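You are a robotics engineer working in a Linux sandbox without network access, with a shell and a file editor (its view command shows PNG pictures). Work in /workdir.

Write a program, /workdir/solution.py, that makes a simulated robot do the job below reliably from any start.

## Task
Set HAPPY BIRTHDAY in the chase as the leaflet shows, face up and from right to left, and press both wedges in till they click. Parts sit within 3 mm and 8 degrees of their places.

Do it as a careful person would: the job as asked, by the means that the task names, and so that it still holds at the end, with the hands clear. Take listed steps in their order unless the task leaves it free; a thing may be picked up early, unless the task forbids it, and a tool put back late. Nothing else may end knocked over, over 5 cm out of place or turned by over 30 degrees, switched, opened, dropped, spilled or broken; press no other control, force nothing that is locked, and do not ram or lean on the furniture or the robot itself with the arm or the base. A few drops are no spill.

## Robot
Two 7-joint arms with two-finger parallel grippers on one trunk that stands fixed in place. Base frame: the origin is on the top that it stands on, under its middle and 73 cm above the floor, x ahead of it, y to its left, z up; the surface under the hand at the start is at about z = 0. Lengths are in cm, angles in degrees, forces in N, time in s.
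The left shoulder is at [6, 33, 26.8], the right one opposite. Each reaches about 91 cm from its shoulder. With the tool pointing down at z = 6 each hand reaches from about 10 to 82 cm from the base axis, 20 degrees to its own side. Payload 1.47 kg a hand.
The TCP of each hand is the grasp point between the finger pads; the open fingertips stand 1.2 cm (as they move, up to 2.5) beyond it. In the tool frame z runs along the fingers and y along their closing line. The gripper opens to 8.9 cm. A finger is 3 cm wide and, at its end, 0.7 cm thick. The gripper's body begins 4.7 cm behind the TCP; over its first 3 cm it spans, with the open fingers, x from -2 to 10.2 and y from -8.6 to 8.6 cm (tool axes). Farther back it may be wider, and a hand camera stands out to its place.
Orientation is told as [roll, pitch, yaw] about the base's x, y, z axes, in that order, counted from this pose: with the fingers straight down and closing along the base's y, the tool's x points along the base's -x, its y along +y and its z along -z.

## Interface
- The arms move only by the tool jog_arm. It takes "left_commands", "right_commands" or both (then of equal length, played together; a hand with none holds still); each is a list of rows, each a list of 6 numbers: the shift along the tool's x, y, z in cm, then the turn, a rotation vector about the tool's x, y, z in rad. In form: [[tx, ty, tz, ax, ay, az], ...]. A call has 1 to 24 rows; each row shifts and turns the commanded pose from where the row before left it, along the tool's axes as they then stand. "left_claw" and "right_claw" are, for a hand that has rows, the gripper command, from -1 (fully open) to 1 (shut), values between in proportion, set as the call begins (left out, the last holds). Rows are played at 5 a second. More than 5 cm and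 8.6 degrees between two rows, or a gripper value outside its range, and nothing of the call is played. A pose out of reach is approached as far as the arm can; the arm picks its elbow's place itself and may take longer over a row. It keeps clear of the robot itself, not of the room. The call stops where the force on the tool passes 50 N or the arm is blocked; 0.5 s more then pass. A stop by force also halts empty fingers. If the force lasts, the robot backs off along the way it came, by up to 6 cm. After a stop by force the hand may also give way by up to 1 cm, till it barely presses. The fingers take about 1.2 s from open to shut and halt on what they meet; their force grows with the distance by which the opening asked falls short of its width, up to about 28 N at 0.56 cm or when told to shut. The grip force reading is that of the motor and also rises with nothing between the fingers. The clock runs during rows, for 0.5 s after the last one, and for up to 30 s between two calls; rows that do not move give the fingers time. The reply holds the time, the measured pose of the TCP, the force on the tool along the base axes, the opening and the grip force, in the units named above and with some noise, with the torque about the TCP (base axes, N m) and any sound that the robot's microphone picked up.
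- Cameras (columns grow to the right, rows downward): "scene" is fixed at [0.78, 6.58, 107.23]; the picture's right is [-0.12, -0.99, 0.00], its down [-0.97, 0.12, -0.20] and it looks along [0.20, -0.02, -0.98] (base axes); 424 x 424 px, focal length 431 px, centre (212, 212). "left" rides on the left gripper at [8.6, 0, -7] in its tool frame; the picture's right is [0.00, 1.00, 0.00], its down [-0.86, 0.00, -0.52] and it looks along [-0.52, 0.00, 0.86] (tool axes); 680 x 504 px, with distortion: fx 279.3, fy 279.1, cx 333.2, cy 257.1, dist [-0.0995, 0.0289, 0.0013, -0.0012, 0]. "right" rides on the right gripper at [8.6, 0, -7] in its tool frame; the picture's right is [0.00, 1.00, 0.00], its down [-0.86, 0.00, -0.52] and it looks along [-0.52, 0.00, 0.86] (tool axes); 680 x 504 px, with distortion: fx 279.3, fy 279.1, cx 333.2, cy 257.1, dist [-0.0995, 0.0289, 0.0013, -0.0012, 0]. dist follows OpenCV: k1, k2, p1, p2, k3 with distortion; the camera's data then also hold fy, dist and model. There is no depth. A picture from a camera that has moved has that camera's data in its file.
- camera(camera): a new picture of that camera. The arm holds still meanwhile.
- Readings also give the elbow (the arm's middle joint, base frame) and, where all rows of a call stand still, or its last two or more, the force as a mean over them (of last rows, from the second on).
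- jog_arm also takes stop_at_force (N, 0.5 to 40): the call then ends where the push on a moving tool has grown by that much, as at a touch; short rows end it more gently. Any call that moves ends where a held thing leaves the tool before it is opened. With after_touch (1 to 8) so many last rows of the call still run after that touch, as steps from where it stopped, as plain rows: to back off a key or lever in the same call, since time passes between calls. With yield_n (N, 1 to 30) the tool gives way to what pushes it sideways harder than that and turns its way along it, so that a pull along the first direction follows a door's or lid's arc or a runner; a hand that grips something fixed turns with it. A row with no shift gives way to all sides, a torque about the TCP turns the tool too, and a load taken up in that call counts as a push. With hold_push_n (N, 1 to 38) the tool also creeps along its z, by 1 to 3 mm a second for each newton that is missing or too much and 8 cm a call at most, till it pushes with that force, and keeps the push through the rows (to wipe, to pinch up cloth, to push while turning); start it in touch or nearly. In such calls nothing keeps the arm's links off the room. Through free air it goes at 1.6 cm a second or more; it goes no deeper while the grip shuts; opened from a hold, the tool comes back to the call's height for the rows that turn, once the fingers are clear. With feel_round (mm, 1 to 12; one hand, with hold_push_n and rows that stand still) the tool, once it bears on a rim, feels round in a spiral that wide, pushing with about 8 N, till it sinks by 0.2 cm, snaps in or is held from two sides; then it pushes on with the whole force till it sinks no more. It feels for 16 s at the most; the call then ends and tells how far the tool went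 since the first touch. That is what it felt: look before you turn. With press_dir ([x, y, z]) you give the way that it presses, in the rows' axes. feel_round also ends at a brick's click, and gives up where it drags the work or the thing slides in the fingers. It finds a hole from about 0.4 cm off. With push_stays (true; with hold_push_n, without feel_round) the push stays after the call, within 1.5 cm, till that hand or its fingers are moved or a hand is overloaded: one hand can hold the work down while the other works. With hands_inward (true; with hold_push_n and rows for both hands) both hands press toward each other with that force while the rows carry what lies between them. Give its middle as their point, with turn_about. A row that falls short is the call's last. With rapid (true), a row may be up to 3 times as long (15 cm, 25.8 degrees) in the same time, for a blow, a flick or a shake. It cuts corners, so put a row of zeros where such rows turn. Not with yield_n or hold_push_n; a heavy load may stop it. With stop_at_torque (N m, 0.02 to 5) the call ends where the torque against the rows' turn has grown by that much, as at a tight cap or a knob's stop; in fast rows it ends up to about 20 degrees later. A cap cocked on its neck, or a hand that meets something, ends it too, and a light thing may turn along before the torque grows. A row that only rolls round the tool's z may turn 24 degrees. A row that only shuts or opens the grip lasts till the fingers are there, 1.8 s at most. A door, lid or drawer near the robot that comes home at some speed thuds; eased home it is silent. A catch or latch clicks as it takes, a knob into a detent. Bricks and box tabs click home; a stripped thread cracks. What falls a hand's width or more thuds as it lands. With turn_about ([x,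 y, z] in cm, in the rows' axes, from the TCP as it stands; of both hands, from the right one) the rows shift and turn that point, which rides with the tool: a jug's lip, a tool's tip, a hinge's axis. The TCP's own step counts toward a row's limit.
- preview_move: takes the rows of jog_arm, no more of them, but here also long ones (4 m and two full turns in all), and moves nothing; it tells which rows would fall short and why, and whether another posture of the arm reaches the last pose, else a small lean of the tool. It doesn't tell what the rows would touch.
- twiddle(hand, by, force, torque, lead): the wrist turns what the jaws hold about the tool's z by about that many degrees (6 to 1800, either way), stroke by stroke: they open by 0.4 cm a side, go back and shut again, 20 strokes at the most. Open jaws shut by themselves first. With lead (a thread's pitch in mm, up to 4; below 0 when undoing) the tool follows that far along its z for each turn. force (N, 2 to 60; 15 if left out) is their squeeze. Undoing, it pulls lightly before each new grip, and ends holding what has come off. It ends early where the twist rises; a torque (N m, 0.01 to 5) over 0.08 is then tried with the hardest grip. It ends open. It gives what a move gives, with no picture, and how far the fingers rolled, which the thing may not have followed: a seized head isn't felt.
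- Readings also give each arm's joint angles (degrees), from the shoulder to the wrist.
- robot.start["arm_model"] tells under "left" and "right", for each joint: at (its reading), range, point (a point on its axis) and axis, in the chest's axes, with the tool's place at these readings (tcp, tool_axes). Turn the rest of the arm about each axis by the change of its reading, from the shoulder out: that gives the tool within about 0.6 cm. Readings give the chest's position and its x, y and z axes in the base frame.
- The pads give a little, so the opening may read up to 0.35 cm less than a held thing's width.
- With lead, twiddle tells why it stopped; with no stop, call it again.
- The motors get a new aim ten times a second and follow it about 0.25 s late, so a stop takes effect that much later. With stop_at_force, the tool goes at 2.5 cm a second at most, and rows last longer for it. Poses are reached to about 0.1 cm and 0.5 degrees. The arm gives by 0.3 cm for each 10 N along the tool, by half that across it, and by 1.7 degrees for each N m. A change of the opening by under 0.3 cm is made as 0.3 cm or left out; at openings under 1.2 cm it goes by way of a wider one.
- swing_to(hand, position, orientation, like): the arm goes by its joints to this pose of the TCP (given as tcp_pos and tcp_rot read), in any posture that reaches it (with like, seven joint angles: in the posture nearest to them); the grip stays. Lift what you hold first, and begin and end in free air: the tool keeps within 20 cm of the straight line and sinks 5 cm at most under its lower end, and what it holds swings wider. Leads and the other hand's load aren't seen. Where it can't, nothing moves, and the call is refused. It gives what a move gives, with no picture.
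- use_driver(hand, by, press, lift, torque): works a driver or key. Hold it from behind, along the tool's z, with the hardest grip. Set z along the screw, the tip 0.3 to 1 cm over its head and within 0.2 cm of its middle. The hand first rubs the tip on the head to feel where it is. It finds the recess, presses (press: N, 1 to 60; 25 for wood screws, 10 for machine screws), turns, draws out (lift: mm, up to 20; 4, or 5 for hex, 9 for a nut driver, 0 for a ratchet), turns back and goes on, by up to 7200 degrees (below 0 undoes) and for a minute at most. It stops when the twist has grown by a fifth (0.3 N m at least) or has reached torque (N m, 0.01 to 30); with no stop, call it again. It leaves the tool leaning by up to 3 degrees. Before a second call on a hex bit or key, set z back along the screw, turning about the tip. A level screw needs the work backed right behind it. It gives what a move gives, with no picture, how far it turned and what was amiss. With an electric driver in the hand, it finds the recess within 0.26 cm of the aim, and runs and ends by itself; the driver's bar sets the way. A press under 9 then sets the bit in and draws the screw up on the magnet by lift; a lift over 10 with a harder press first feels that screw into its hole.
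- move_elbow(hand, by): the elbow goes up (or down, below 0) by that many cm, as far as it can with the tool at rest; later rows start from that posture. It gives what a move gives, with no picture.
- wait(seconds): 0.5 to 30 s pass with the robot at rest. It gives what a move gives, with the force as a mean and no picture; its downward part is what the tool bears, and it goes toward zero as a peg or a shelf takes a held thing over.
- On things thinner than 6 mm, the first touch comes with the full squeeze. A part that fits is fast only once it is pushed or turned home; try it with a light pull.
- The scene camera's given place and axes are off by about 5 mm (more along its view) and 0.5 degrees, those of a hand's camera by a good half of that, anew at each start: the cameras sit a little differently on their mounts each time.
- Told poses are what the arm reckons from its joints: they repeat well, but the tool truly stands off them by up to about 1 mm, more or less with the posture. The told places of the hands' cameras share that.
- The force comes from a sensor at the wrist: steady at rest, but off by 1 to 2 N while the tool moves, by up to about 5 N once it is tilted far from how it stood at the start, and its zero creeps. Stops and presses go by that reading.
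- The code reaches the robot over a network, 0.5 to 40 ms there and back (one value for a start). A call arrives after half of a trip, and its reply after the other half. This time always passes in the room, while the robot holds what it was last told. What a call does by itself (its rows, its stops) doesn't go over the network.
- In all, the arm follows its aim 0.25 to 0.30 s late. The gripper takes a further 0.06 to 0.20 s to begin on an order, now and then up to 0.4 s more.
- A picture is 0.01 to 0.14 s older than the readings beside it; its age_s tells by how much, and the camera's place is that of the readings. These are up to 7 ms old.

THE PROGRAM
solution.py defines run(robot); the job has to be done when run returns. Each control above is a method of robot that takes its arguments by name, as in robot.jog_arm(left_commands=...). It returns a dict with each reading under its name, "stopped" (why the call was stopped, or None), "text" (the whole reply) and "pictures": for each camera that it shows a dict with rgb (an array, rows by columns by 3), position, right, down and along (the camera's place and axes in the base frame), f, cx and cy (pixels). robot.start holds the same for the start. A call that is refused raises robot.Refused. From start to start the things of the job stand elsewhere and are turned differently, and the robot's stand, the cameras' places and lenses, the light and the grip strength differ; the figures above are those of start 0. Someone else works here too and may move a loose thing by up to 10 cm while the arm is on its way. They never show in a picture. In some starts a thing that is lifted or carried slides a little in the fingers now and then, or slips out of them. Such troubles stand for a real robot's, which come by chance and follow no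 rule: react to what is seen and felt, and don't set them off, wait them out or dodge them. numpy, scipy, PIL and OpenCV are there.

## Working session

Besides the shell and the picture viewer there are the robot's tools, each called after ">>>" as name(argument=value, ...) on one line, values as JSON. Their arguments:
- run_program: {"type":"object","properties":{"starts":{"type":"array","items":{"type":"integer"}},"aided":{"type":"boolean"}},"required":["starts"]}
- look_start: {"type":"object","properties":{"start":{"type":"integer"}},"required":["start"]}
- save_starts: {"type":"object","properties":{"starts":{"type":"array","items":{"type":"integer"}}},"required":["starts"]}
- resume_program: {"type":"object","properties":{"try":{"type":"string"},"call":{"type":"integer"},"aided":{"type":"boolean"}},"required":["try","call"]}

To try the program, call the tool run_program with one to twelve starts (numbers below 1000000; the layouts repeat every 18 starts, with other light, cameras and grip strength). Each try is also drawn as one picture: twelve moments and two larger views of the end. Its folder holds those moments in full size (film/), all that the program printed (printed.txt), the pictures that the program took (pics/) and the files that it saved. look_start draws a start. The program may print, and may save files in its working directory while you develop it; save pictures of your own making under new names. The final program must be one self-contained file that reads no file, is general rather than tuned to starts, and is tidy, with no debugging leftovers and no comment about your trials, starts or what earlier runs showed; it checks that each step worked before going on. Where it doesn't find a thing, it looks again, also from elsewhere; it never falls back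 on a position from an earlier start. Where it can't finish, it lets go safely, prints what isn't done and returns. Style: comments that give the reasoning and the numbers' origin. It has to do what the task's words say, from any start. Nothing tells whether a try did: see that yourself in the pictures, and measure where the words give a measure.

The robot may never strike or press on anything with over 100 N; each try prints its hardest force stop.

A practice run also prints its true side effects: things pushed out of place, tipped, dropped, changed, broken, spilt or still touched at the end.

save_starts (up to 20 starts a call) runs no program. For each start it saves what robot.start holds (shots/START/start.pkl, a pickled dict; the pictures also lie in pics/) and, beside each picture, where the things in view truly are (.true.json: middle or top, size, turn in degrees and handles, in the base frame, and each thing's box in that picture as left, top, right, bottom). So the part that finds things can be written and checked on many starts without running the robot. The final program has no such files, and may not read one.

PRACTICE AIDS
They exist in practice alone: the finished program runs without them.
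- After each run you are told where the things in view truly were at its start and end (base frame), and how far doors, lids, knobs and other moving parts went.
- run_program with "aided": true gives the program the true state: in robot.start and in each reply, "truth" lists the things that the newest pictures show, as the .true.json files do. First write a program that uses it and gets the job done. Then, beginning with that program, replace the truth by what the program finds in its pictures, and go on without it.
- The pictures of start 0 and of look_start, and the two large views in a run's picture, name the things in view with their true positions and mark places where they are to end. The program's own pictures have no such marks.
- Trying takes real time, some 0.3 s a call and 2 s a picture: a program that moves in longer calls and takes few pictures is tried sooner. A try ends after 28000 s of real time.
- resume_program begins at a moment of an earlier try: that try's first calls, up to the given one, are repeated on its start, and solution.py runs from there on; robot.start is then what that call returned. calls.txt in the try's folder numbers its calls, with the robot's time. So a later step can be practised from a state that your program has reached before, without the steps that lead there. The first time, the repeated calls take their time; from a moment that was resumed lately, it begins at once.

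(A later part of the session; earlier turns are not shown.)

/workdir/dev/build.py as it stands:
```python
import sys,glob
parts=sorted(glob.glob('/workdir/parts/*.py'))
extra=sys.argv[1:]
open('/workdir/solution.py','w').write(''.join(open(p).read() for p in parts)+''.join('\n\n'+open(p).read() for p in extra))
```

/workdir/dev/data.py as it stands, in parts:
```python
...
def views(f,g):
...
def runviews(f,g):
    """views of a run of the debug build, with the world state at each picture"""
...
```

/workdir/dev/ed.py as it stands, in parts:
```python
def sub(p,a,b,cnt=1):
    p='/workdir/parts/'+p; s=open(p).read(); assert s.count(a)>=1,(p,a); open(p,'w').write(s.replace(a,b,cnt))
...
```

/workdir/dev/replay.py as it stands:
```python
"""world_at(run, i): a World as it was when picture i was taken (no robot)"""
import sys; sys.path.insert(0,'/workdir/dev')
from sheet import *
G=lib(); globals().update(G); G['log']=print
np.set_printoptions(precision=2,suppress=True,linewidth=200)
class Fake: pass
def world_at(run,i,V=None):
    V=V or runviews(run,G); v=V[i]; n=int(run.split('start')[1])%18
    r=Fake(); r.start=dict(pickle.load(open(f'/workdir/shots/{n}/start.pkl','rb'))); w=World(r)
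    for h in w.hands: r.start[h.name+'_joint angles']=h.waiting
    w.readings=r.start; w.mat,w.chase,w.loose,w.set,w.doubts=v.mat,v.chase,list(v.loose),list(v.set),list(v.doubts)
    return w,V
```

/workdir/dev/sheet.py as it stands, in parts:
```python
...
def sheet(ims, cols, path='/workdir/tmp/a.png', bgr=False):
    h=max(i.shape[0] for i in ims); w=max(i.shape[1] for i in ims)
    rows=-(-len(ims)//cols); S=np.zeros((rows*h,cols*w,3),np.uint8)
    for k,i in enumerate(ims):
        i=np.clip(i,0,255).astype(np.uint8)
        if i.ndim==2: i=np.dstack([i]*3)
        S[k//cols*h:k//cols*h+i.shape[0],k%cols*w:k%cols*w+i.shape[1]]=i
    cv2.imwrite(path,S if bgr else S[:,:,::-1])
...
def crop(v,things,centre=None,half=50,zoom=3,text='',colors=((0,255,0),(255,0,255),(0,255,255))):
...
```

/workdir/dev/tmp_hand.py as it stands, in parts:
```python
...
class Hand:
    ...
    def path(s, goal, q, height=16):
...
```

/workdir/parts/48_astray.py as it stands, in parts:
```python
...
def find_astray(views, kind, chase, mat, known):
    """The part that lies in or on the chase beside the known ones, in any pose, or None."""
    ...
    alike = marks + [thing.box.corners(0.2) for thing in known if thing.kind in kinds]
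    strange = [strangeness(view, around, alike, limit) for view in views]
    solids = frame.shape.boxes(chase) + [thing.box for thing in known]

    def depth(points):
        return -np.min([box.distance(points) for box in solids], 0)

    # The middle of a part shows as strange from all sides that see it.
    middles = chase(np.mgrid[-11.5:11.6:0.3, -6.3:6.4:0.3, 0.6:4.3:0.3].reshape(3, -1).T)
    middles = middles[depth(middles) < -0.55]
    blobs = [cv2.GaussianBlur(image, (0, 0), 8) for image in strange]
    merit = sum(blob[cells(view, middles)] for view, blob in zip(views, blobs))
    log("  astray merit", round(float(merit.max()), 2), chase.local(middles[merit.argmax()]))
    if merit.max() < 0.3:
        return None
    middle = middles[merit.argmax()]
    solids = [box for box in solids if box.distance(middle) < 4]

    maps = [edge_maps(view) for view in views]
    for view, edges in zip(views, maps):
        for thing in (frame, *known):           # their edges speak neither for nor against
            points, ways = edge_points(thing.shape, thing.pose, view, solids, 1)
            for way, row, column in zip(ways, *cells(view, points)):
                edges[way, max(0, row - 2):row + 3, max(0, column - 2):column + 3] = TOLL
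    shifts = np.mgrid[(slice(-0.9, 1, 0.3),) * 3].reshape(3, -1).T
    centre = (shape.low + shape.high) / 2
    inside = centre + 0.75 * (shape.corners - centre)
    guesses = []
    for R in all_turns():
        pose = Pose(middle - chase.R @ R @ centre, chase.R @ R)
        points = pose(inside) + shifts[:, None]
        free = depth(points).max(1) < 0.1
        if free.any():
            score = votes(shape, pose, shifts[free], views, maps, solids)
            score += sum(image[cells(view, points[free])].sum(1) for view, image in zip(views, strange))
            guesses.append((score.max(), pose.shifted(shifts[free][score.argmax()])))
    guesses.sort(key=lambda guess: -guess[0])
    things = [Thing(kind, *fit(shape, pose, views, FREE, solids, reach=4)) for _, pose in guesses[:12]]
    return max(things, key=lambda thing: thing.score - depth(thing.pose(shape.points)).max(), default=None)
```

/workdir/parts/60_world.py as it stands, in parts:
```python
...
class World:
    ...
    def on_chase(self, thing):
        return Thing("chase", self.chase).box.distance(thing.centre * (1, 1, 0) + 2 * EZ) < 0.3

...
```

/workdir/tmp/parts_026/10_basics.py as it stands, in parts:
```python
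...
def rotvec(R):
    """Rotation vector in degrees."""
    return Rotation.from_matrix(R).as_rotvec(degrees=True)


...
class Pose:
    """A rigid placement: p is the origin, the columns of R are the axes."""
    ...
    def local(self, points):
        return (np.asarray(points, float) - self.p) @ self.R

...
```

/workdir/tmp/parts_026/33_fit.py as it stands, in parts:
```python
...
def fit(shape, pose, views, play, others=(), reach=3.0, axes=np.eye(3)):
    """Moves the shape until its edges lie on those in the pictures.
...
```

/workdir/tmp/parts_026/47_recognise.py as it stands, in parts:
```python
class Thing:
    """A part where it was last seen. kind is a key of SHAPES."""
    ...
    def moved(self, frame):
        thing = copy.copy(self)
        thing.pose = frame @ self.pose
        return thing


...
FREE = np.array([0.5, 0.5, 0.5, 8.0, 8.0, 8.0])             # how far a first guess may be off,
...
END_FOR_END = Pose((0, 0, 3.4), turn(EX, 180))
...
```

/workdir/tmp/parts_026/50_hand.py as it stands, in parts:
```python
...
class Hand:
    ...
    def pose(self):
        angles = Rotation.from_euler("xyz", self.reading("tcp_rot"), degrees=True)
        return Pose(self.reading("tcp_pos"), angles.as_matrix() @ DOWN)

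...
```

```bash
cd /workdir && ls && ls tmp | head -50 && cat parts/33_fit.py && cat parts/35_shapes.py
```

```text
dev
parts
pics
runs
shots
solution.py
start0
tmp
a.png
an.py
b.png
cal.pkl
d0.npy
d1.py
d2.py
d3.py
d4.py
d5.py
d6.py
d7.py
d8.py
e1.py
e2.py
e3.py
e4.py
e5.py
e6.py
e7.py
gl.pkl
glavg.pkl
keep.py
leaf.png
m0.png
m1.png
mats.pkl
mats.py
o1
o2
parts_021
parts_026
s1.png
s16.png
s3.png
z.py


# ---------------------------------------------------------------- fitting shapes to pictures

class Shape:
    """A thing's edges as a row of points, and the boxes (low and high corner) that fill it.

    An edge is (start, end) or (start, end, side): the latter shows only from that side.
    """

    def __init__(self, edges, solids, spacing=0.2):
        rows = []
        for a, b, *side in edges:
            a, b = np.array(a, float), np.array(b, float)
            n = max(1, round(np.linalg.norm(b - a) / spacing))
            rows += [(a + (b - a) * (k + 0.5) / n, unit(b - a), side[0] if side else np.zeros(3))
                     for k in range(n)]
        self.points, self.tangents, self.sides = np.array(rows).transpose(1, 0, 2)
        self.solids = np.array(solids, float)
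        self.low, self.high = self.solids[:, 0].min(0), self.solids[:, 1].max(0)
        self.corners = box_corners(self.low, self.high)

    def boxes(self, pose):
        return [Box.spanning(pose, low, high) for low, high in self.solids]

    def visible(self, pose, view, others=()):
        points, eye = pose(self.points), view.camera.p
        seen = view.shows(points) & (((pose.local(eye) - self.points) * self.sides).sum(1) >= 0)
        for box in (*self.boxes(pose), *others):
            seen[seen] = ~box.hides(points[seen], eye)
        return seen


def loop(corners):
    return list(zip(corners, np.roll(corners, -1, 0)))


def rectangle(x0, x1, y0, y1, z):
    return np.array([(x0, y0, z), (x1, y0, z), (x1, y1, z), (x0, y1, z)], float)


def prism(outline, along):
    """The edges of an outline drawn out along a vector."""
    outline = np.array(outline, float)
    return loop(outline) + loop(outline + along) + list(zip(outline, outline + along))


def find_edges(view, points, tangents, reach):
    """Looks across each edge point, reach pixels either way, for the nearest clear edge.

    Gives its offset in pixels, its clearness (0 to 1), and the pixels that the point moves
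    across its edge for each cm along x, y and z.
    """
    pixels = view.project(points)
    moves = np.stack([view.project(points + 0.01 * axis) - pixels for axis in np.eye(3)], 1) / 0.01
    along = unit((tangents[:, :, None] * moves).sum(1) + 1e-9)
    across = along[:, ::-1] * (1, -1)
    steps = np.arange(-reach - 1.5, reach + 1.6, 0.5)
    line = pixels[:, None] + steps[:, None] * across[:, None]
    profile = sum(view.read(view.rgb, line + k * along[:, None]) for k in (-1, 0, 1)) / 3
    contrast = np.linalg.norm(profile[:, 4:] - profile[:, :-4], axis=2)
    contrast /= profile.mean((1, 2))[:, None] + 20
    before, here, after = contrast[:, :-2], contrast[:, 1:-1], contrast[:, 2:]
    steps = steps[3:-3]
    # Only a peak is an edge; the root keeps a faint edge nearby from losing to a strong one.
    merit = ((here >= before) & (here >= after)) * np.sqrt(here) * np.exp(-0.5 * (steps / reach) ** 2)
    best = np.arange(len(points)), merit.argmax(1)
    bend = np.minimum(before[best] - 2 * here[best] + after[best], -1e-6)
    offset = steps[best[1]] + np.clip(0.25 * (before[best] - after[best]) / bend, -0.5, 0.5)
    # The grain alone makes contrasts of up to about 0.04.
    clearness = np.clip((here[best] - 0.04) / 0.12, 0, 1) * (merit[best] > 0)
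    return offset, clearness, (moves * across[:, None]).sum(2)


def fit(shape, pose, views, play, others=(), reach=3.0, axes=np.eye(3)):
    """Moves the shape until its edges lie on those in the pictures.

    play is how far the given pose may be off: along the axes in cm, and about them in degrees.
    Gives the pose and the share of the visible edges that the pictures bear out.
    """
    first, support, both = pose, 0.0, np.kron(np.eye(2), axes)
    # The arm's reckoning is off by up to 0.1 cm, so each of several pictures may shift a little.
    aside = np.zeros((len(views), 2))
    stiffness = block_diag(both / np.square(play) @ both.T, np.eye(aside.size) / (0.1 if len(views) > 1 else 1e-3) ** 2)
    reaches = [reach * 0.7 ** k for k in range(9) if reach * 0.7 ** k > 1.5] + [1.5, 1.5, 1.5]
    for reach in reaches:
        found = []
        for view, shift, own in zip(views, aside, np.eye(len(views))):
            seen, across = shape.visible(pose, view, others), view.camera.R[:, :2]
            if seen.sum() >= 12:
                points = pose(shape.points[seen])
                offset, clearness, moves = find_edges(view, points + across @ shift, shape.tangents[seen] @ pose.R.T, reach)
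                found.append(np.c_[offset, clearness, moves, np.radians(np.cross(points - pose.p, moves)),
                                   np.kron(own, moves @ across)])
        if not found:
            return first, 0.0
        found = np.concatenate(found)
        offset, clearness, J = found[:, 0], found[:, 1], found[:, 2:]
        gone = np.r_[pose.p - first.p, rotvec(pose.R @ first.R.T), aside.ravel()]
        d = np.zeros(len(gone))
        for _ in range(4):
            weight = clearness / (1 + ((offset - J @ d) / (0.4 * reach)) ** 2)
            weighted = J.T * weight / (0.6 * reach) ** 2
            d = np.linalg.solve(weighted @ J + stiffness, weighted @ offset - stiffness @ gone)
        pose, support = Pose(pose.p + d[:3], spin(d[3:6]) @ pose.R), weight.mean()
        aside += d[6:].reshape(-1, 2)
    return pose, support


# ---------------------------------------------------------------- the things of the job
# All sizes were measured in close pictures. A part's origin is the middle of the face that it
# stands on in the chase, and its axes are then the chase's: x to the right as seen from the
# FRONT label, y to the back, z up.

BODY, TYPE_HIGH, ROW_DEPTH = 2.15, 2.3, 2.6     # a block without and with its raised sign
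RIM, BAR_HIGH = 0.9, 1.4                        # above the chase's floor
BED = np.array([8.42, 3.51])                    # half of the chase's inside
FLOOR = 1.1                                     # the chase's floor above the mat


def stroke(x0, x1, y0, y1, slant=0.0):
    return [(x0, y0), (x1, y0), (x1 + slant, y1), (x0 + slant, y1)]


def bowl(left, y0, y1):
    """A letter's round part, from its stem to the left: 0.42 thick there, 0.36 above and below."""
    t, high = np.linspace(-np.pi / 2, np.pi / 2, 13), (y1 - y0) / 2
    wide = min(high + 0.2, 1.1)
    outer, inner = ([(0.3, y0 + dy), *np.c_[left + wide - (wide - dx) * np.cos(t),
                                            y0 + high + (high - dy) * np.sin(t)], (0.3, y1 - dy)]
                    for dx, dy in ((0, 0), (0.42, 0.36)))
    return outer + inner[::-1]


def head(x0, x1):
    return stroke(x0, x1, 0.75, 1.1)


def foot(x0, x1):
    return stroke(x0, x1, -1.1, -0.75)


def stem(x, top=1.1):
    return stroke(x - 0.21, x + 0.21, -1.1, top)


# The signs as they show from above, that is mirrored.
SIGNS = {
    "A": [stroke(-0.82, -0.4, -1.1, 1.1, 0.68), stroke(0.4, 0.82, -1.1, 1.1, -0.66), head(0, 0.47),
          stroke(-0.4, 0.4, -0.48, -0.15), foot(-0.86, -0.17), foot(0.17, 0.86)],
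    "B": [stem(0.43), head(0.3, 0.86), foot(0.3, 0.86), bowl(-0.79, -0.14, 1.1), bowl(-0.86, -1.1, 0.2)],
    "D": [stem(0.47), head(0.3, 0.86), foot(0.3, 0.86), bowl(-0.86, -1.1, 1.1)],
    "H": [stem(-0.51), stem(0.51), stroke(-0.5, 0.5, -0.16, 0.19), head(-0.86, -0.15),
          head(0.15, 0.86), foot(-0.86, -0.15), foot(0.15, 0.86)],
    "I": [stem(0), head(-0.49, 0.49), foot(-0.49, 0.49)],
    "P": [stem(0.41), head(0.3, 0.86), foot(-0.1, 0.86), bowl(-0.86, -0.35, 1.1)],
    "R": [stem(0.44), head(0.3, 0.86), foot(0.05, 0.86), bowl(-0.74, -0.28, 1.1),
          stroke(-0.86, -0.44, -1.1, 0, 0.58), foot(-0.86, -0.38)],
    "T": [stem(0), head(-0.86, 0.86), foot(-0.49, 0.49), stroke(-0.86, -0.5, 0.36, 1),
          stroke(0.5, 0.86, 0.36, 1)],
    "Y": [stem(0, 0), foot(-0.49, 0.49), head(-0.9, -0.1), head(0.1, 0.9),
          stroke(-0.22, 0.2, -0.18, 0.9, -0.58), stroke(-0.2, 0.22, -0.18, 0.9, 0.58)],
    "star": [[(radius * np.cos(k * np.pi / 8), radius * np.sin(k * np.pi / 8))
              for k, radius in enumerate((1.18, 0.53) * 8)]]}
WIDTH = {sign: {"I": 1.3, "star": 2.65}.get(sign, 2.0) for sign in SIGNS}


def drawn(sign):
    """A block's face at 100 cells a cm, 1 where the sign is; the first index runs along x."""
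    half = np.array([WIDTH[sign], ROW_DEPTH]) / 2
    face = np.zeros(np.rint(200 * half).astype(int), np.uint8)
    for outline in SIGNS[sign]:
        cv2.fillPoly(face, [np.rint((outline + half) * 100 - 0.5).astype(np.int32)[:, ::-1]], 1)
    return face


def block_shape(width, sign=None):
    x, y = width / 2, ROW_DEPTH / 2
    edges = prism(rectangle(-x, x, -y, y, 0), (0, 0, BODY))
    outlines = cv2.findContours(drawn(sign), cv2.RETR_LIST, cv2.CHAIN_APPROX_NONE)[0] if sign else ()
    for outline in outlines:
        corners = (cv2.approxPolyDP(outline, 2, True)[:, 0, ::-1] + 0.5) / 100 - (x, y)
        for a, b in loop(corners):
            if np.linalg.norm(b - a) > 0.17:
                # The sign's walls are dark too, so on the near side it seems to end at their foot.
                out = np.cross((*(b - a), 0), EZ)
                edges += [((*a, BODY), (*b, BODY), out), ((*a, TYPE_HIGH), (*b, TYPE_HIGH), -out)]
    return Shape(edges, [((-x, -y, 0), (x, y, BODY))])


def chase_shape():
    (x, y), notch = BED, 0.85
    end = np.array([(x, -y), (x, -notch), (9.22, -notch), (9.22, notch), (x, notch), (x, y)])
    edges = prism(np.c_[np.r_[end, -end], np.zeros(12)], (0, 0, RIM))
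    edges += prism(rectangle(-10.4, 10.4, -5.09, 5.09, -FLOOR), (0, 0, FLOOR + RIM))
    edges += loop(rectangle(-4.02, 4.02, -4.85, -3.79, RIM))
    solids = [((-10.4, -5.09, -FLOOR), (10.4, 5.09, 0))]
    for sx, sy in itertools.product((1, -1), repeat=2):
        solids += [np.sort(np.array(pair) * (sx, sy, 1), 0) for pair in (
            ((-1, y, -1), (10.4, 5.09, RIM)), ((x, notch, -1), (10.4, 5.09, RIM)),
            ((9.22, -1, -1), (10.4, 5.09, RIM)))]
    return Shape(edges, solids, 0.3)


def wedge_shape(long=0.65, tip=0.41):
    """Both broad faces are chamfered toward the tip; the bend between them doesn't show."""
    side = [(x, -1.25, z) for x, z in ((tip, 0), (0.7, long), (0.7, 3.4), (-0.7, 3.4), (-0.7, long), (-tip, 0))]
    edges = [(a, b) for a, b in prism(side, (0, 2.5, 0)) if not a[2] == b[2] == long]
    return Shape(edges, [((-0.7, -1.25, long), (0.7, 1.25, 3.4)), ((-tip, -1.25, 0), (tip, 1.25, 3.4))], 0.15)


def bar_shape(x=9.15, y=0.8):
    """Only its ends tell where it lies lengthwise, so their short edges count threefold."""
    edges = prism(rectangle(-x, x, -y, y, 0), (0, 0, BAR_HIGH))
    return Shape(edges + 2 * [(a, b) for a, b in edges if a[0] == b[0]], [((-x, -y, 0), (x, y, BAR_HIGH))])


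SHAPES = {sign: block_shape(WIDTH[sign], sign) for sign in SIGNS}
PLAIN = {"narrow block": 1.3, "block": 2.0, "wide block": 2.6}      # blocks whose sign isn't known
SHAPES.update({kind: block_shape(width) for kind, width in PLAIN.items()})
SHAPES["wedge"] = wedge_shape()
SHAPES["bar"] = bar_shape()
SHAPES["chase"] = chase_shape()
```

```bash
cd /workdir && grep -n "END_FOR_END\|^def \|^RED\|^FREE" parts/45_find.py parts/46_spots.py parts/47_recognise.py && sed -n '/^def read_wedge/,/^def /p' parts/47_recognise.py && sed -n '/^def votes/,/^def /p' parts/4[57]*.py && cat dev/ed.py
```

```text
parts/45_find.py:6:def greenness(rgb):
parts/45_find.py:13:def greyness(rgb):
parts/45_find.py:18:def redness(rgb):
parts/45_find.py:23:def inkiness(rgb):
parts/45_find.py:28:def patchwork(half, step, *patches):
parts/45_find.py:39:def match(views, feature, plane, templates, step, slack, yaws):
parts/45_find.py:69:def find_mat(views, near, slack, yaws):
parts/45_find.py:77:def find_chase(views, near, slack, yaws):
parts/45_find.py:86:def calibrate(views, chase, mount):
parts/46_spots.py:3:def find_spots(views, mat, area, known):
parts/47_recognise.py:39:FREE = np.array([0.5, 0.5, 0.5, 8.0, 8.0, 8.0])             # how far a first guess may be off,
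parts/47_recognise.py:45:def ground(mat, point):
parts/47_recognise.py:49:def along_sight(view, point, rise):
parts/47_recognise.py:55:def facing(pose, view):
parts/47_recognise.py:60:def likeness(sign, pose, views):
parts/47_recognise.py:76:def settled(kind, pose, views, mat, others):
parts/47_recognise.py:95:def judged(kind, guess, views, mat, others):
parts/47_recognise.py:104:def read_sign(views, planes, slack, yaws, mat, others):
parts/47_recognise.py:122:def read_upright(views, point, mat, others):
parts/47_recognise.py:127:def read_sides(views, box, mat, others):
parts/47_recognise.py:136:def edge_maps(view):
parts/47_recognise.py:149:def lying_poses(kind, point, mat):
parts/47_recognise.py:166:def edge_points(shape, pose, view, others, every):
parts/47_recognise.py:174:def cells(view, points):
parts/47_recognise.py:180:def votes(shape, pose, shifts, views, maps, others):
parts/47_recognise.py:190:def find_outline(views, point, kinds, mat, others):
parts/47_recognise.py:205:RED = {"wedge": -0.36, "bar": -0.1}
parts/47_recognise.py:206:END_FOR_END = Pose((0, 0, 3.4), turn(EX, 180))
parts/47_recognise.py:209:def is_red(kind, pose, views):
parts/47_recognise.py:217:def read_wedge(views, point, mat, others):
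parts/47_recognise.py:223:    ends = [settled("wedge", wedge.pose @ end, views, mat, others) for end in (Pose(), END_FOR_END)]
parts/47_recognise.py:228:def fit_bar(pose, views, play, others, tilts=(0,)):
parts/47_recognise.py:234:def find_bar(views, near, slack, yaws, mat, others):
def read_wedge(views, point, mat, others):
    rgb, seen = views[0].sample(point + plane_grid(*[np.arange(-1.5, 1.6, 0.25)] * 2))
    if np.mean(seen & (greenness(rgb) < RED["wedge"])) < 0.3:
        return Thing("wedge", Pose(point))
    wedge = find_outline(views, point, ["wedge"], mat, others)
    # The chamfers are all that tells its ends apart.
    ends = [settled("wedge", wedge.pose @ end, views, mat, others) for end in (Pose(), END_FOR_END)]
    pose, support = max(ends, key=lambda end: end[1])
    return Thing("wedge", pose, support * is_red("wedge", pose, views))


def fit_bar(pose, views, play, others, tilts=(0,)):
def votes(shape, pose, shifts, views, maps, others):
    """For each shift of the pose, how well the shape's edges lie on those in the pictures."""
    score = np.zeros(len(shifts))
    for view, edges in zip(views, maps):
        points, ways = edge_points(shape, pose, view, others, 3)
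        # A sum, less a toll for each point: a shape too small can't win by fitting a part.
        score += (edges[(ways, *cells(view, points + shifts[:, None]))] - TOLL).sum(1)
    return score


def find_outline(views, point, kinds, mat, others):
def sub(p,a,b,cnt=1):
    p='/workdir/parts/'+p; s=open(p).read(); assert s.count(a)>=1,(p,a); open(p,'w').write(s.replace(a,b,cnt))
def between(p,a,b,new):
    p='/workdir/parts/'+p; s=open(p).read(); i=s.index(a); j=s.index(b,i) if b else len(s); open(p,'w').write(s[:i]+new+s[j:])
```

View /workdir/tmp/a.png

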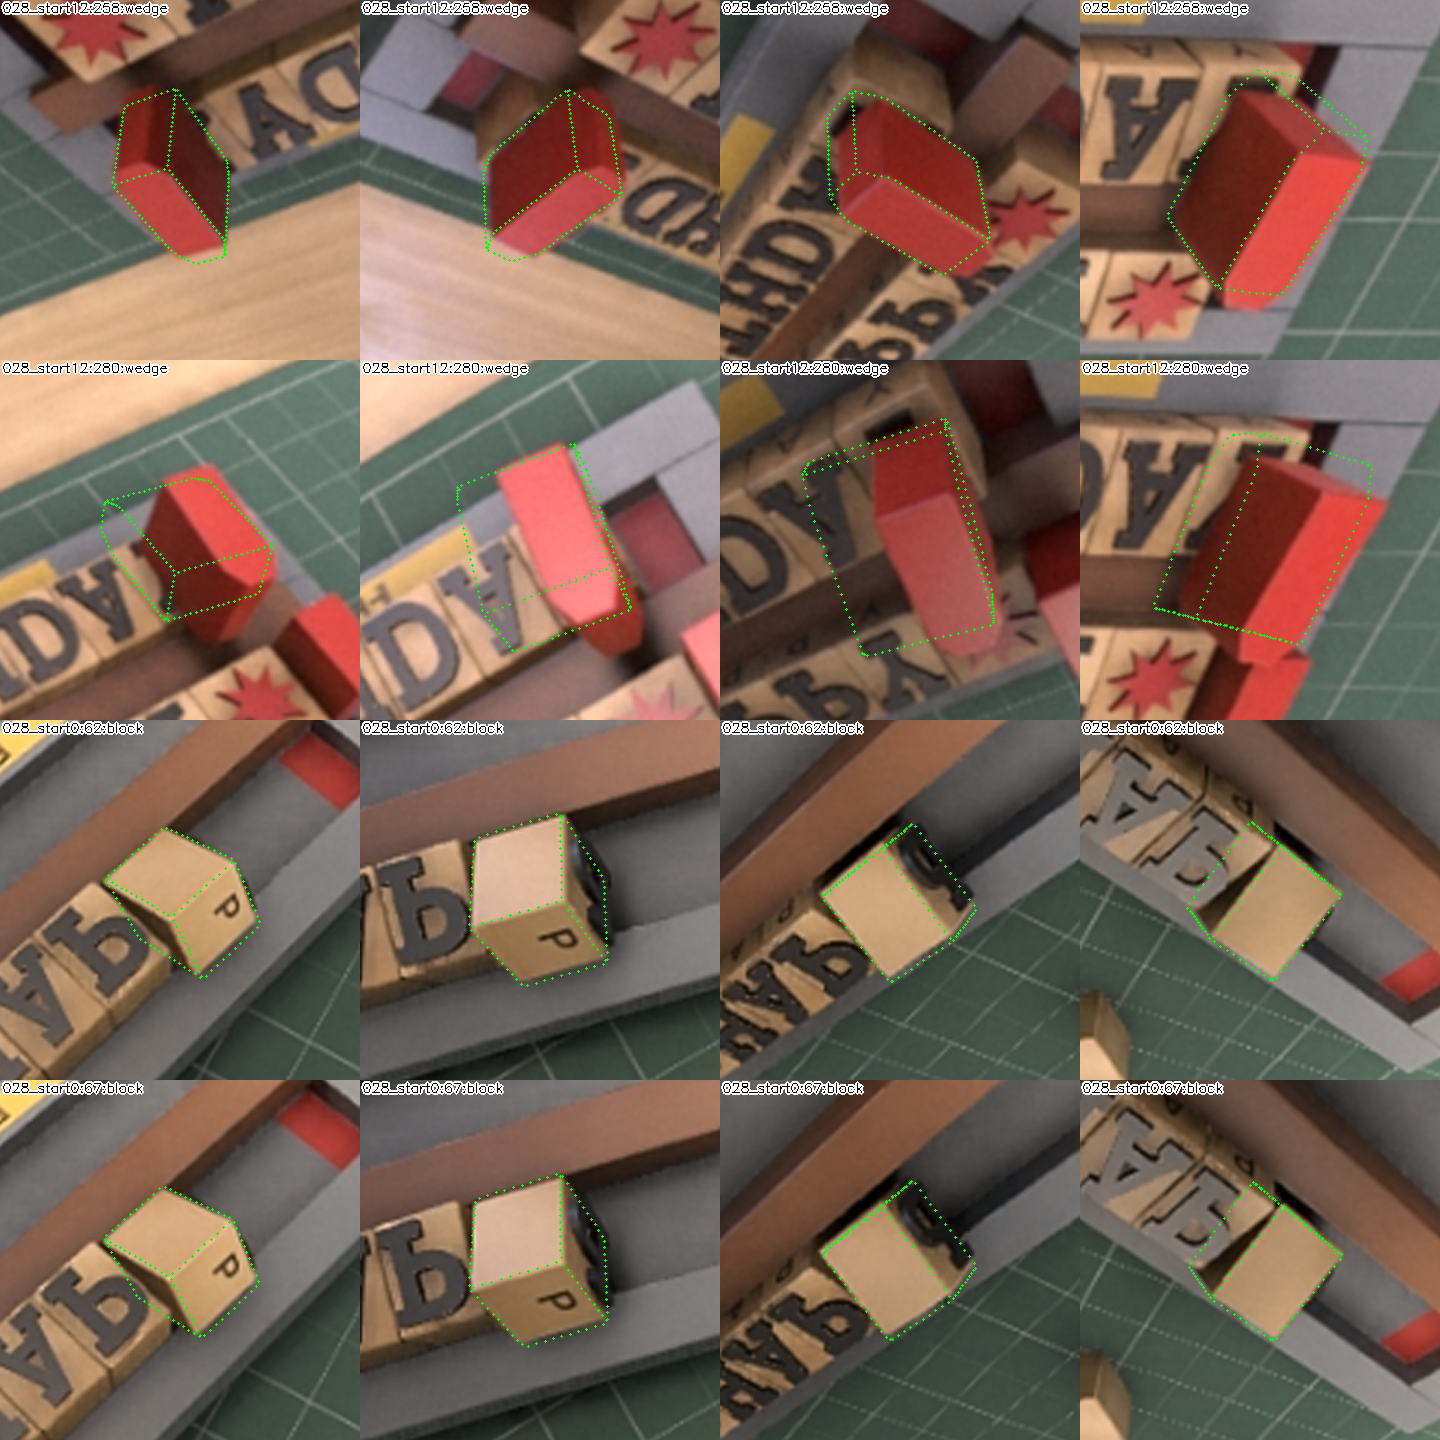

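```bash
cd /workdir && python3 - <<'E'
import sys; sys.path.insert(0,'dev')
from ed import *
sub('48_astray.py','''    middles = chase(np.mgrid[-11.5:11.6:0.3, -6.3:6.4:0.3, 0.6:4.3:0.3].reshape(3, -1).T)''','''    middles = chase(np.mgrid[-11.5:11.6:0.3, -6.3:6.4:0.3, 0.6:4.3:0.3].reshape(3, -1).T)''')
sub('48_astray.py','''    middle = middles[merit.argmax()]
''','''    middle = middles[merit > 0.85 * merit.max()]
    middle = middle[np.linalg.norm(middle - middles[merit.argmax()], axis=1) < 2.5].mean(0)
''')
sub('48_astray.py','''    inside = centre + 0.75 * (shape.corners - centre)
''','''    inside = centre + 0.75 * (shape.corners - centre)
    weight = 3 if kind == "wedge" else 1        # its red is a surer guide than the colour of wood
''')
sub('48_astray.py','''            score += sum(image[cells''','''            score += weight * sum(image[cells''')
sub('48_astray.py','''    things = [Thing(kind, *fit(shape, pose, views, FREE, solids, reach=4)) for _, pose in guesses[:12]]
''','''    ends = (Pose(), END_FOR_END) if kind == "wedge" else (Pose(),)
    things = [Thing(kind, *fit(shape, pose @ end, views, FREE, solids, reach=4)) for _, pose in guesses[:12] for end in ends]
''')
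E
python3 dev/build.py dev/debug.py; grep -n "astray" runs/028_*/log.txt | head -40; ls runs | tail -12
```

```text
runs/028_start0/log.txt:36:[155 p39 233s]   astray merit 4.29 [ 5.  -2.7  1.2]
runs/028_start0/log.txt:37:[155 p39 233s]   astray (np.float64(0.5), array([ 5.22, -2.05,  1.72]), array([-41.59,  38.77,  87.41]))
runs/028_start0/log.txt:76:[265 p57 402s]   astray merit 3.69 [-1.9  3.   1.5]
runs/028_start0/log.txt:77:[265 p57 402s]   astray (np.float64(0.72), array([-1.47,  2.52,  1.26]), array([22.38, 87.91, 22.55]))
runs/028_start0/log.txt:79:[275 p62 424s]   astray merit 4.04 [-1.9  3.   1.5]
runs/028_start0/log.txt:80:[275 p62 424s]   astray (np.float64(0.63), array([-1.44,  2.61,  1.49]), array([29.01, -0.06, -0.68]))
runs/028_start0/log.txt:83:[285 p67 446s]   astray merit 3.99 [-1.9  3.   1.8]
runs/028_start0/log.txt:84:[285 p67 446s]   astray (np.float64(0.63), array([-1.43,  2.61,  1.51]), array([29.03,  0.36, -0.84]))
runs/028_start0/log.txt:87:[295 p72 470s]   astray merit 4.04 [-1.9  3.   1.5]
runs/028_start0/log.txt:88:[295 p72 470s]   astray (np.float64(0.63), array([-1.44,  2.61,  1.55]), array([29.55,  0.11, -0.41]))
runs/028_start0/log.txt:148:[470 p102 732s]   astray merit 4.01 [ 4.7 -2.4  0.9]
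runs/028_start0/log.txt:149:[470 p102 732s]   astray (np.float64(0.55), array([ 5.03, -2.03,  1.63]), array([46.18, 81.55, 51.22]))
runs/028_start0/log.txt:194:[605 p127 953s]   astray merit 4.23 [-4.3 -2.4  0.9]
runs/028_start0/log.txt:195:[605 p127 953s]   astray (np.float64(0.43), array([-4.12, -2.07,  1.57]), array([-24.9 ,  23.69,  90.55]))
runs/028_start0/log.txt:248:[774 p160 1236s]   astray merit 3.84 [-5.5 -2.7  0.9]
runs/028_start0/log.txt:249:[774 p160 1236s]   astray (np.float64(0.76), array([-6.15, -2.04,  1.38]), array([-92.26, -60.17, 104.89]))
runs/028_start10/log.txt:15:[88 p28 145s]   astray merit 4.94 [8.6 3.9 1.8]
runs/028_start10/log.txt:16:[88 p28 145s]   astray (np.float64(0.8), array([8.49, 3.94, 1.82]), array([-0.34, -0.43, 15.9 ]))
runs/028_start10/log.txt:96:[323 p69 499s]   astray merit 3.35 [-6.4  3.   1.5]
runs/028_start10/log.txt:97:[323 p69 499s]   astray (np.float64(0.73), array([-7.01,  2.33,  1.63]), array([ 22.87, -22.18,  89.41]))
runs/028_start10/log.txt:154:[525 p111 846s]   astray merit 3.58 [-3.1 -2.4  0.6]
runs/028_start10/log.txt:155:[525 p111 846s]   astray (np.float64(0.79), array([-2.91, -2.12,  1.13]), array([76.52, 54.09, 54.57]))
runs/028_start10/log.txt:204:[677 p138 1082s]   astray merit 3.98 [ 5.6 -6.3  0.6]
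runs/028_start10/log.txt:205:[677 p138 1082s]   astray (np.float64(0.72), array([ 5.81, -6.57, -0.28]), array([ -0.8 , -89.64,  -1.84]))
runs/028_start12/log.txt:15:[91 p28 143s]   astray merit 4.92 [7.7 3.3 2.1]
runs/028_start12/log.txt:16:[91 p28 143s]   astray (np.float64(0.51), array([7.69, 3.18, 2.46]), array([ 1.14, -0.78, 15.69]))
runs/028_start12/log.txt:56:[220 p51 344s]   astray merit 4.4 [-0.1  6.3  0.6]
runs/028_start12/log.txt:57:[220 p51 344s]   astray (np.float64(0.74), array([-0.11,  6.93, -0.21]), array([ 1.74, 88.72, -1.8 ]))
runs/028_start12/log.txt:115:[434 p105 701s]   astray merit 3.53 [-7.3 -3.   2.4]
runs/028_start12/log.txt:116:[434 p105 701s]   astray (np.float64(0.75), array([-7.13, -2.37,  1.56]), array([111.72,  26.46, 111.37]))
runs/028_start12/log.txt:174:[616 p136 1010s]   astray merit 0.8 [-7.6 -2.7  1.2]
runs/028_start12/log.txt:175:[616 p136 1010s]   astray (np.float64(0.21), array([-6.78, -2.38,  1.61]), array([-83.43, -10.64, 135.44]))
runs/028_start12/log.txt:188:[697 p168 1168s]   astray merit 0.27 [-7.6 -2.4  0.9]
runs/028_start12/log.txt:189:[697 p168 1168s]   astray None
runs/028_start12/log.txt:209:[814 p202 1393s]   astray merit 0.1 [-7.6  2.4  1.2]
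runs/028_start12/log.txt:210:[814 p202 1393s]   astray None
runs/028_start12/log.txt:251:[942 p226 1589s]   astray merit 0.3 [-7.6 -2.4  0.9]
runs/028_start12/log.txt:252:[942 p226 1589s]   astray None
runs/028_start12/log.txt:299:[1101 p258 1824s]   astray merit 1.3 [-6.4 -3.   3.6]
runs/028_start12/log.txt:300:[1101 p258 1824s]   astray (np.float64(0.31), array([-5.52, -2.09,  3.8 ]), array([-51.7 ,  59.05,  69.17]))
026_start30
026_start32
027_start31
027_start33
027_start34
027_start35
027_start40
027_start42
028_start0
028_start10
028_start12
028_start3
```

```bash
cd /workdir && cat > dev/t_ast2.py <<'E'
import sys,time; sys.path.insert(0,'/workdir/dev')
from replay import *
ims=[]
for a in sys.argv[1:]:
    run,p,kind=a.split(':'); p=int(p); V=runviews(run,G); w,_=world_at(run,p-1,V); views=V[p-5:p]
    w.loose=[t for t in w.loose if not w.on_chase(t)]
    known=[t.moved(w.chase) for t in w.set]+w.loose
    t0=time.time(); t=find_astray(views,kind,w.chase,w.mat,known)
    print(a,t and (round(t.score,2),w.chase.local(t.centre),rotvec(w.chase.R.T@t.pose.R)),round(time.time()-t0,1))
    if t: ims+=[crop(v,[t],t.centre,half=60,zoom=2,text=a) for v in views[:3]]
sheet(ims,6)
E
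grep -n "astray (" runs/028_start12/log.txt | tail -4; python3 dev/t_ast2.py 028_start12:258:wedge 028_start12:280:wedge 028_start12:136:block 028_start0:39:block 028_start0:57:block 028_start0:62:block 028_start0:102:block 028_start0:127:block 028_start10:28:wide\ block 028_start10:138:block 028_start12:28:wide\ block 028_start12:105:block
```

```text
116:[434 p105 701s]   astray (np.float64(0.75), array([-7.13, -2.37,  1.56]), array([111.72,  26.46, 111.37]))
175:[616 p136 1010s]   astray (np.float64(0.21), array([-6.78, -2.38,  1.61]), array([-83.43, -10.64, 135.44]))
300:[1101 p258 1824s]   astray (np.float64(0.31), array([-5.52, -2.09,  3.8 ]), array([-51.7 ,  59.05,  69.17]))
320:[1171 p280 1937s]   astray (np.float64(0.27), array([-6.72, -1.76,  4.54]), array([-25.31,  85.76,  98.69]))
  astray merit 2.56 [-6.4 -2.7  3. ]
028_start12:258:wedge (np.float64(0.73), array([-6.03, -1.39,  3.38]), array([89.93, -5.33, -5.38])) 13.4
  astray merit 2.99 [-6.4 -2.7  3.3]
028_start12:280:wedge (np.float64(0.66), array([-6.11, -1.42,  3.35]), array([89.79, -4.72, -5.98])) 13.6
  astray merit 0.8 [-7.6 -2.7  1.2]
028_start12:136:block (np.float64(0.31), array([-7.19, -2.08,  1.21]), array([ 51.57, -42.63,  78.89])) 7.7
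  astray merit 4.29 [ 5.  -2.7  1.2]
028_start0:39:block (np.float64(0.76), array([ 5.05, -2.22,  1.37]), array([27.97, 86.89, 35.42])) 7.3
  astray merit 3.69 [-1.9  3.   1.5]
028_start0:57:block (np.float64(0.72), array([-1.47,  2.52,  1.26]), array([22.39, 87.92, 22.55])) 7.7
  astray merit 4.04 [-1.9  3.   1.5]
028_start0:62:block (np.float64(0.63), array([-1.44,  2.61,  1.5 ]), array([29.07, -0.08, -0.7 ])) 8.0
  astray merit 4.01 [ 4.7 -2.4  0.9]
028_start0:102:block (np.float64(0.55), array([ 5.03, -2.04,  1.63]), array([46.03, 81.6 , 51.16])) 7.8
  astray merit 4.23 [-4.3 -2.4  0.9]
028_start0:127:block (np.float64(0.5), array([-3.89, -2.04,  1.81]), array([-24.73,  25.33,  90.61])) 7.5
  astray merit 4.94 [8.6 3.9 1.8]
028_start10:28:wide block (np.float64(0.8), array([8.49, 3.94, 1.82]), array([-0.34, -0.43, 15.9 ])) 8.6
  astray merit 3.98 [ 5.6 -6.3  0.6]
028_start10:138:block (np.float64(0.72), array([ 5.84, -6.6 , -0.33]), array([125.53,  -2.18, 127.55])) 9.3
  astray merit 4.92 [7.7 3.3 2.1]
028_start12:28:wide block (np.float64(0.51), array([7.61, 3.47, 2.43]), array([-3.1 , -1.86, 14.97])) 9.7
  astray merit 3.53 [-7.3 -3.   2.4]
028_start12:105:block (np.float64(0.65), array([-7.11, -2.23,  1.86]), array([111.27,  26.75, 111.72])) 9.2
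```

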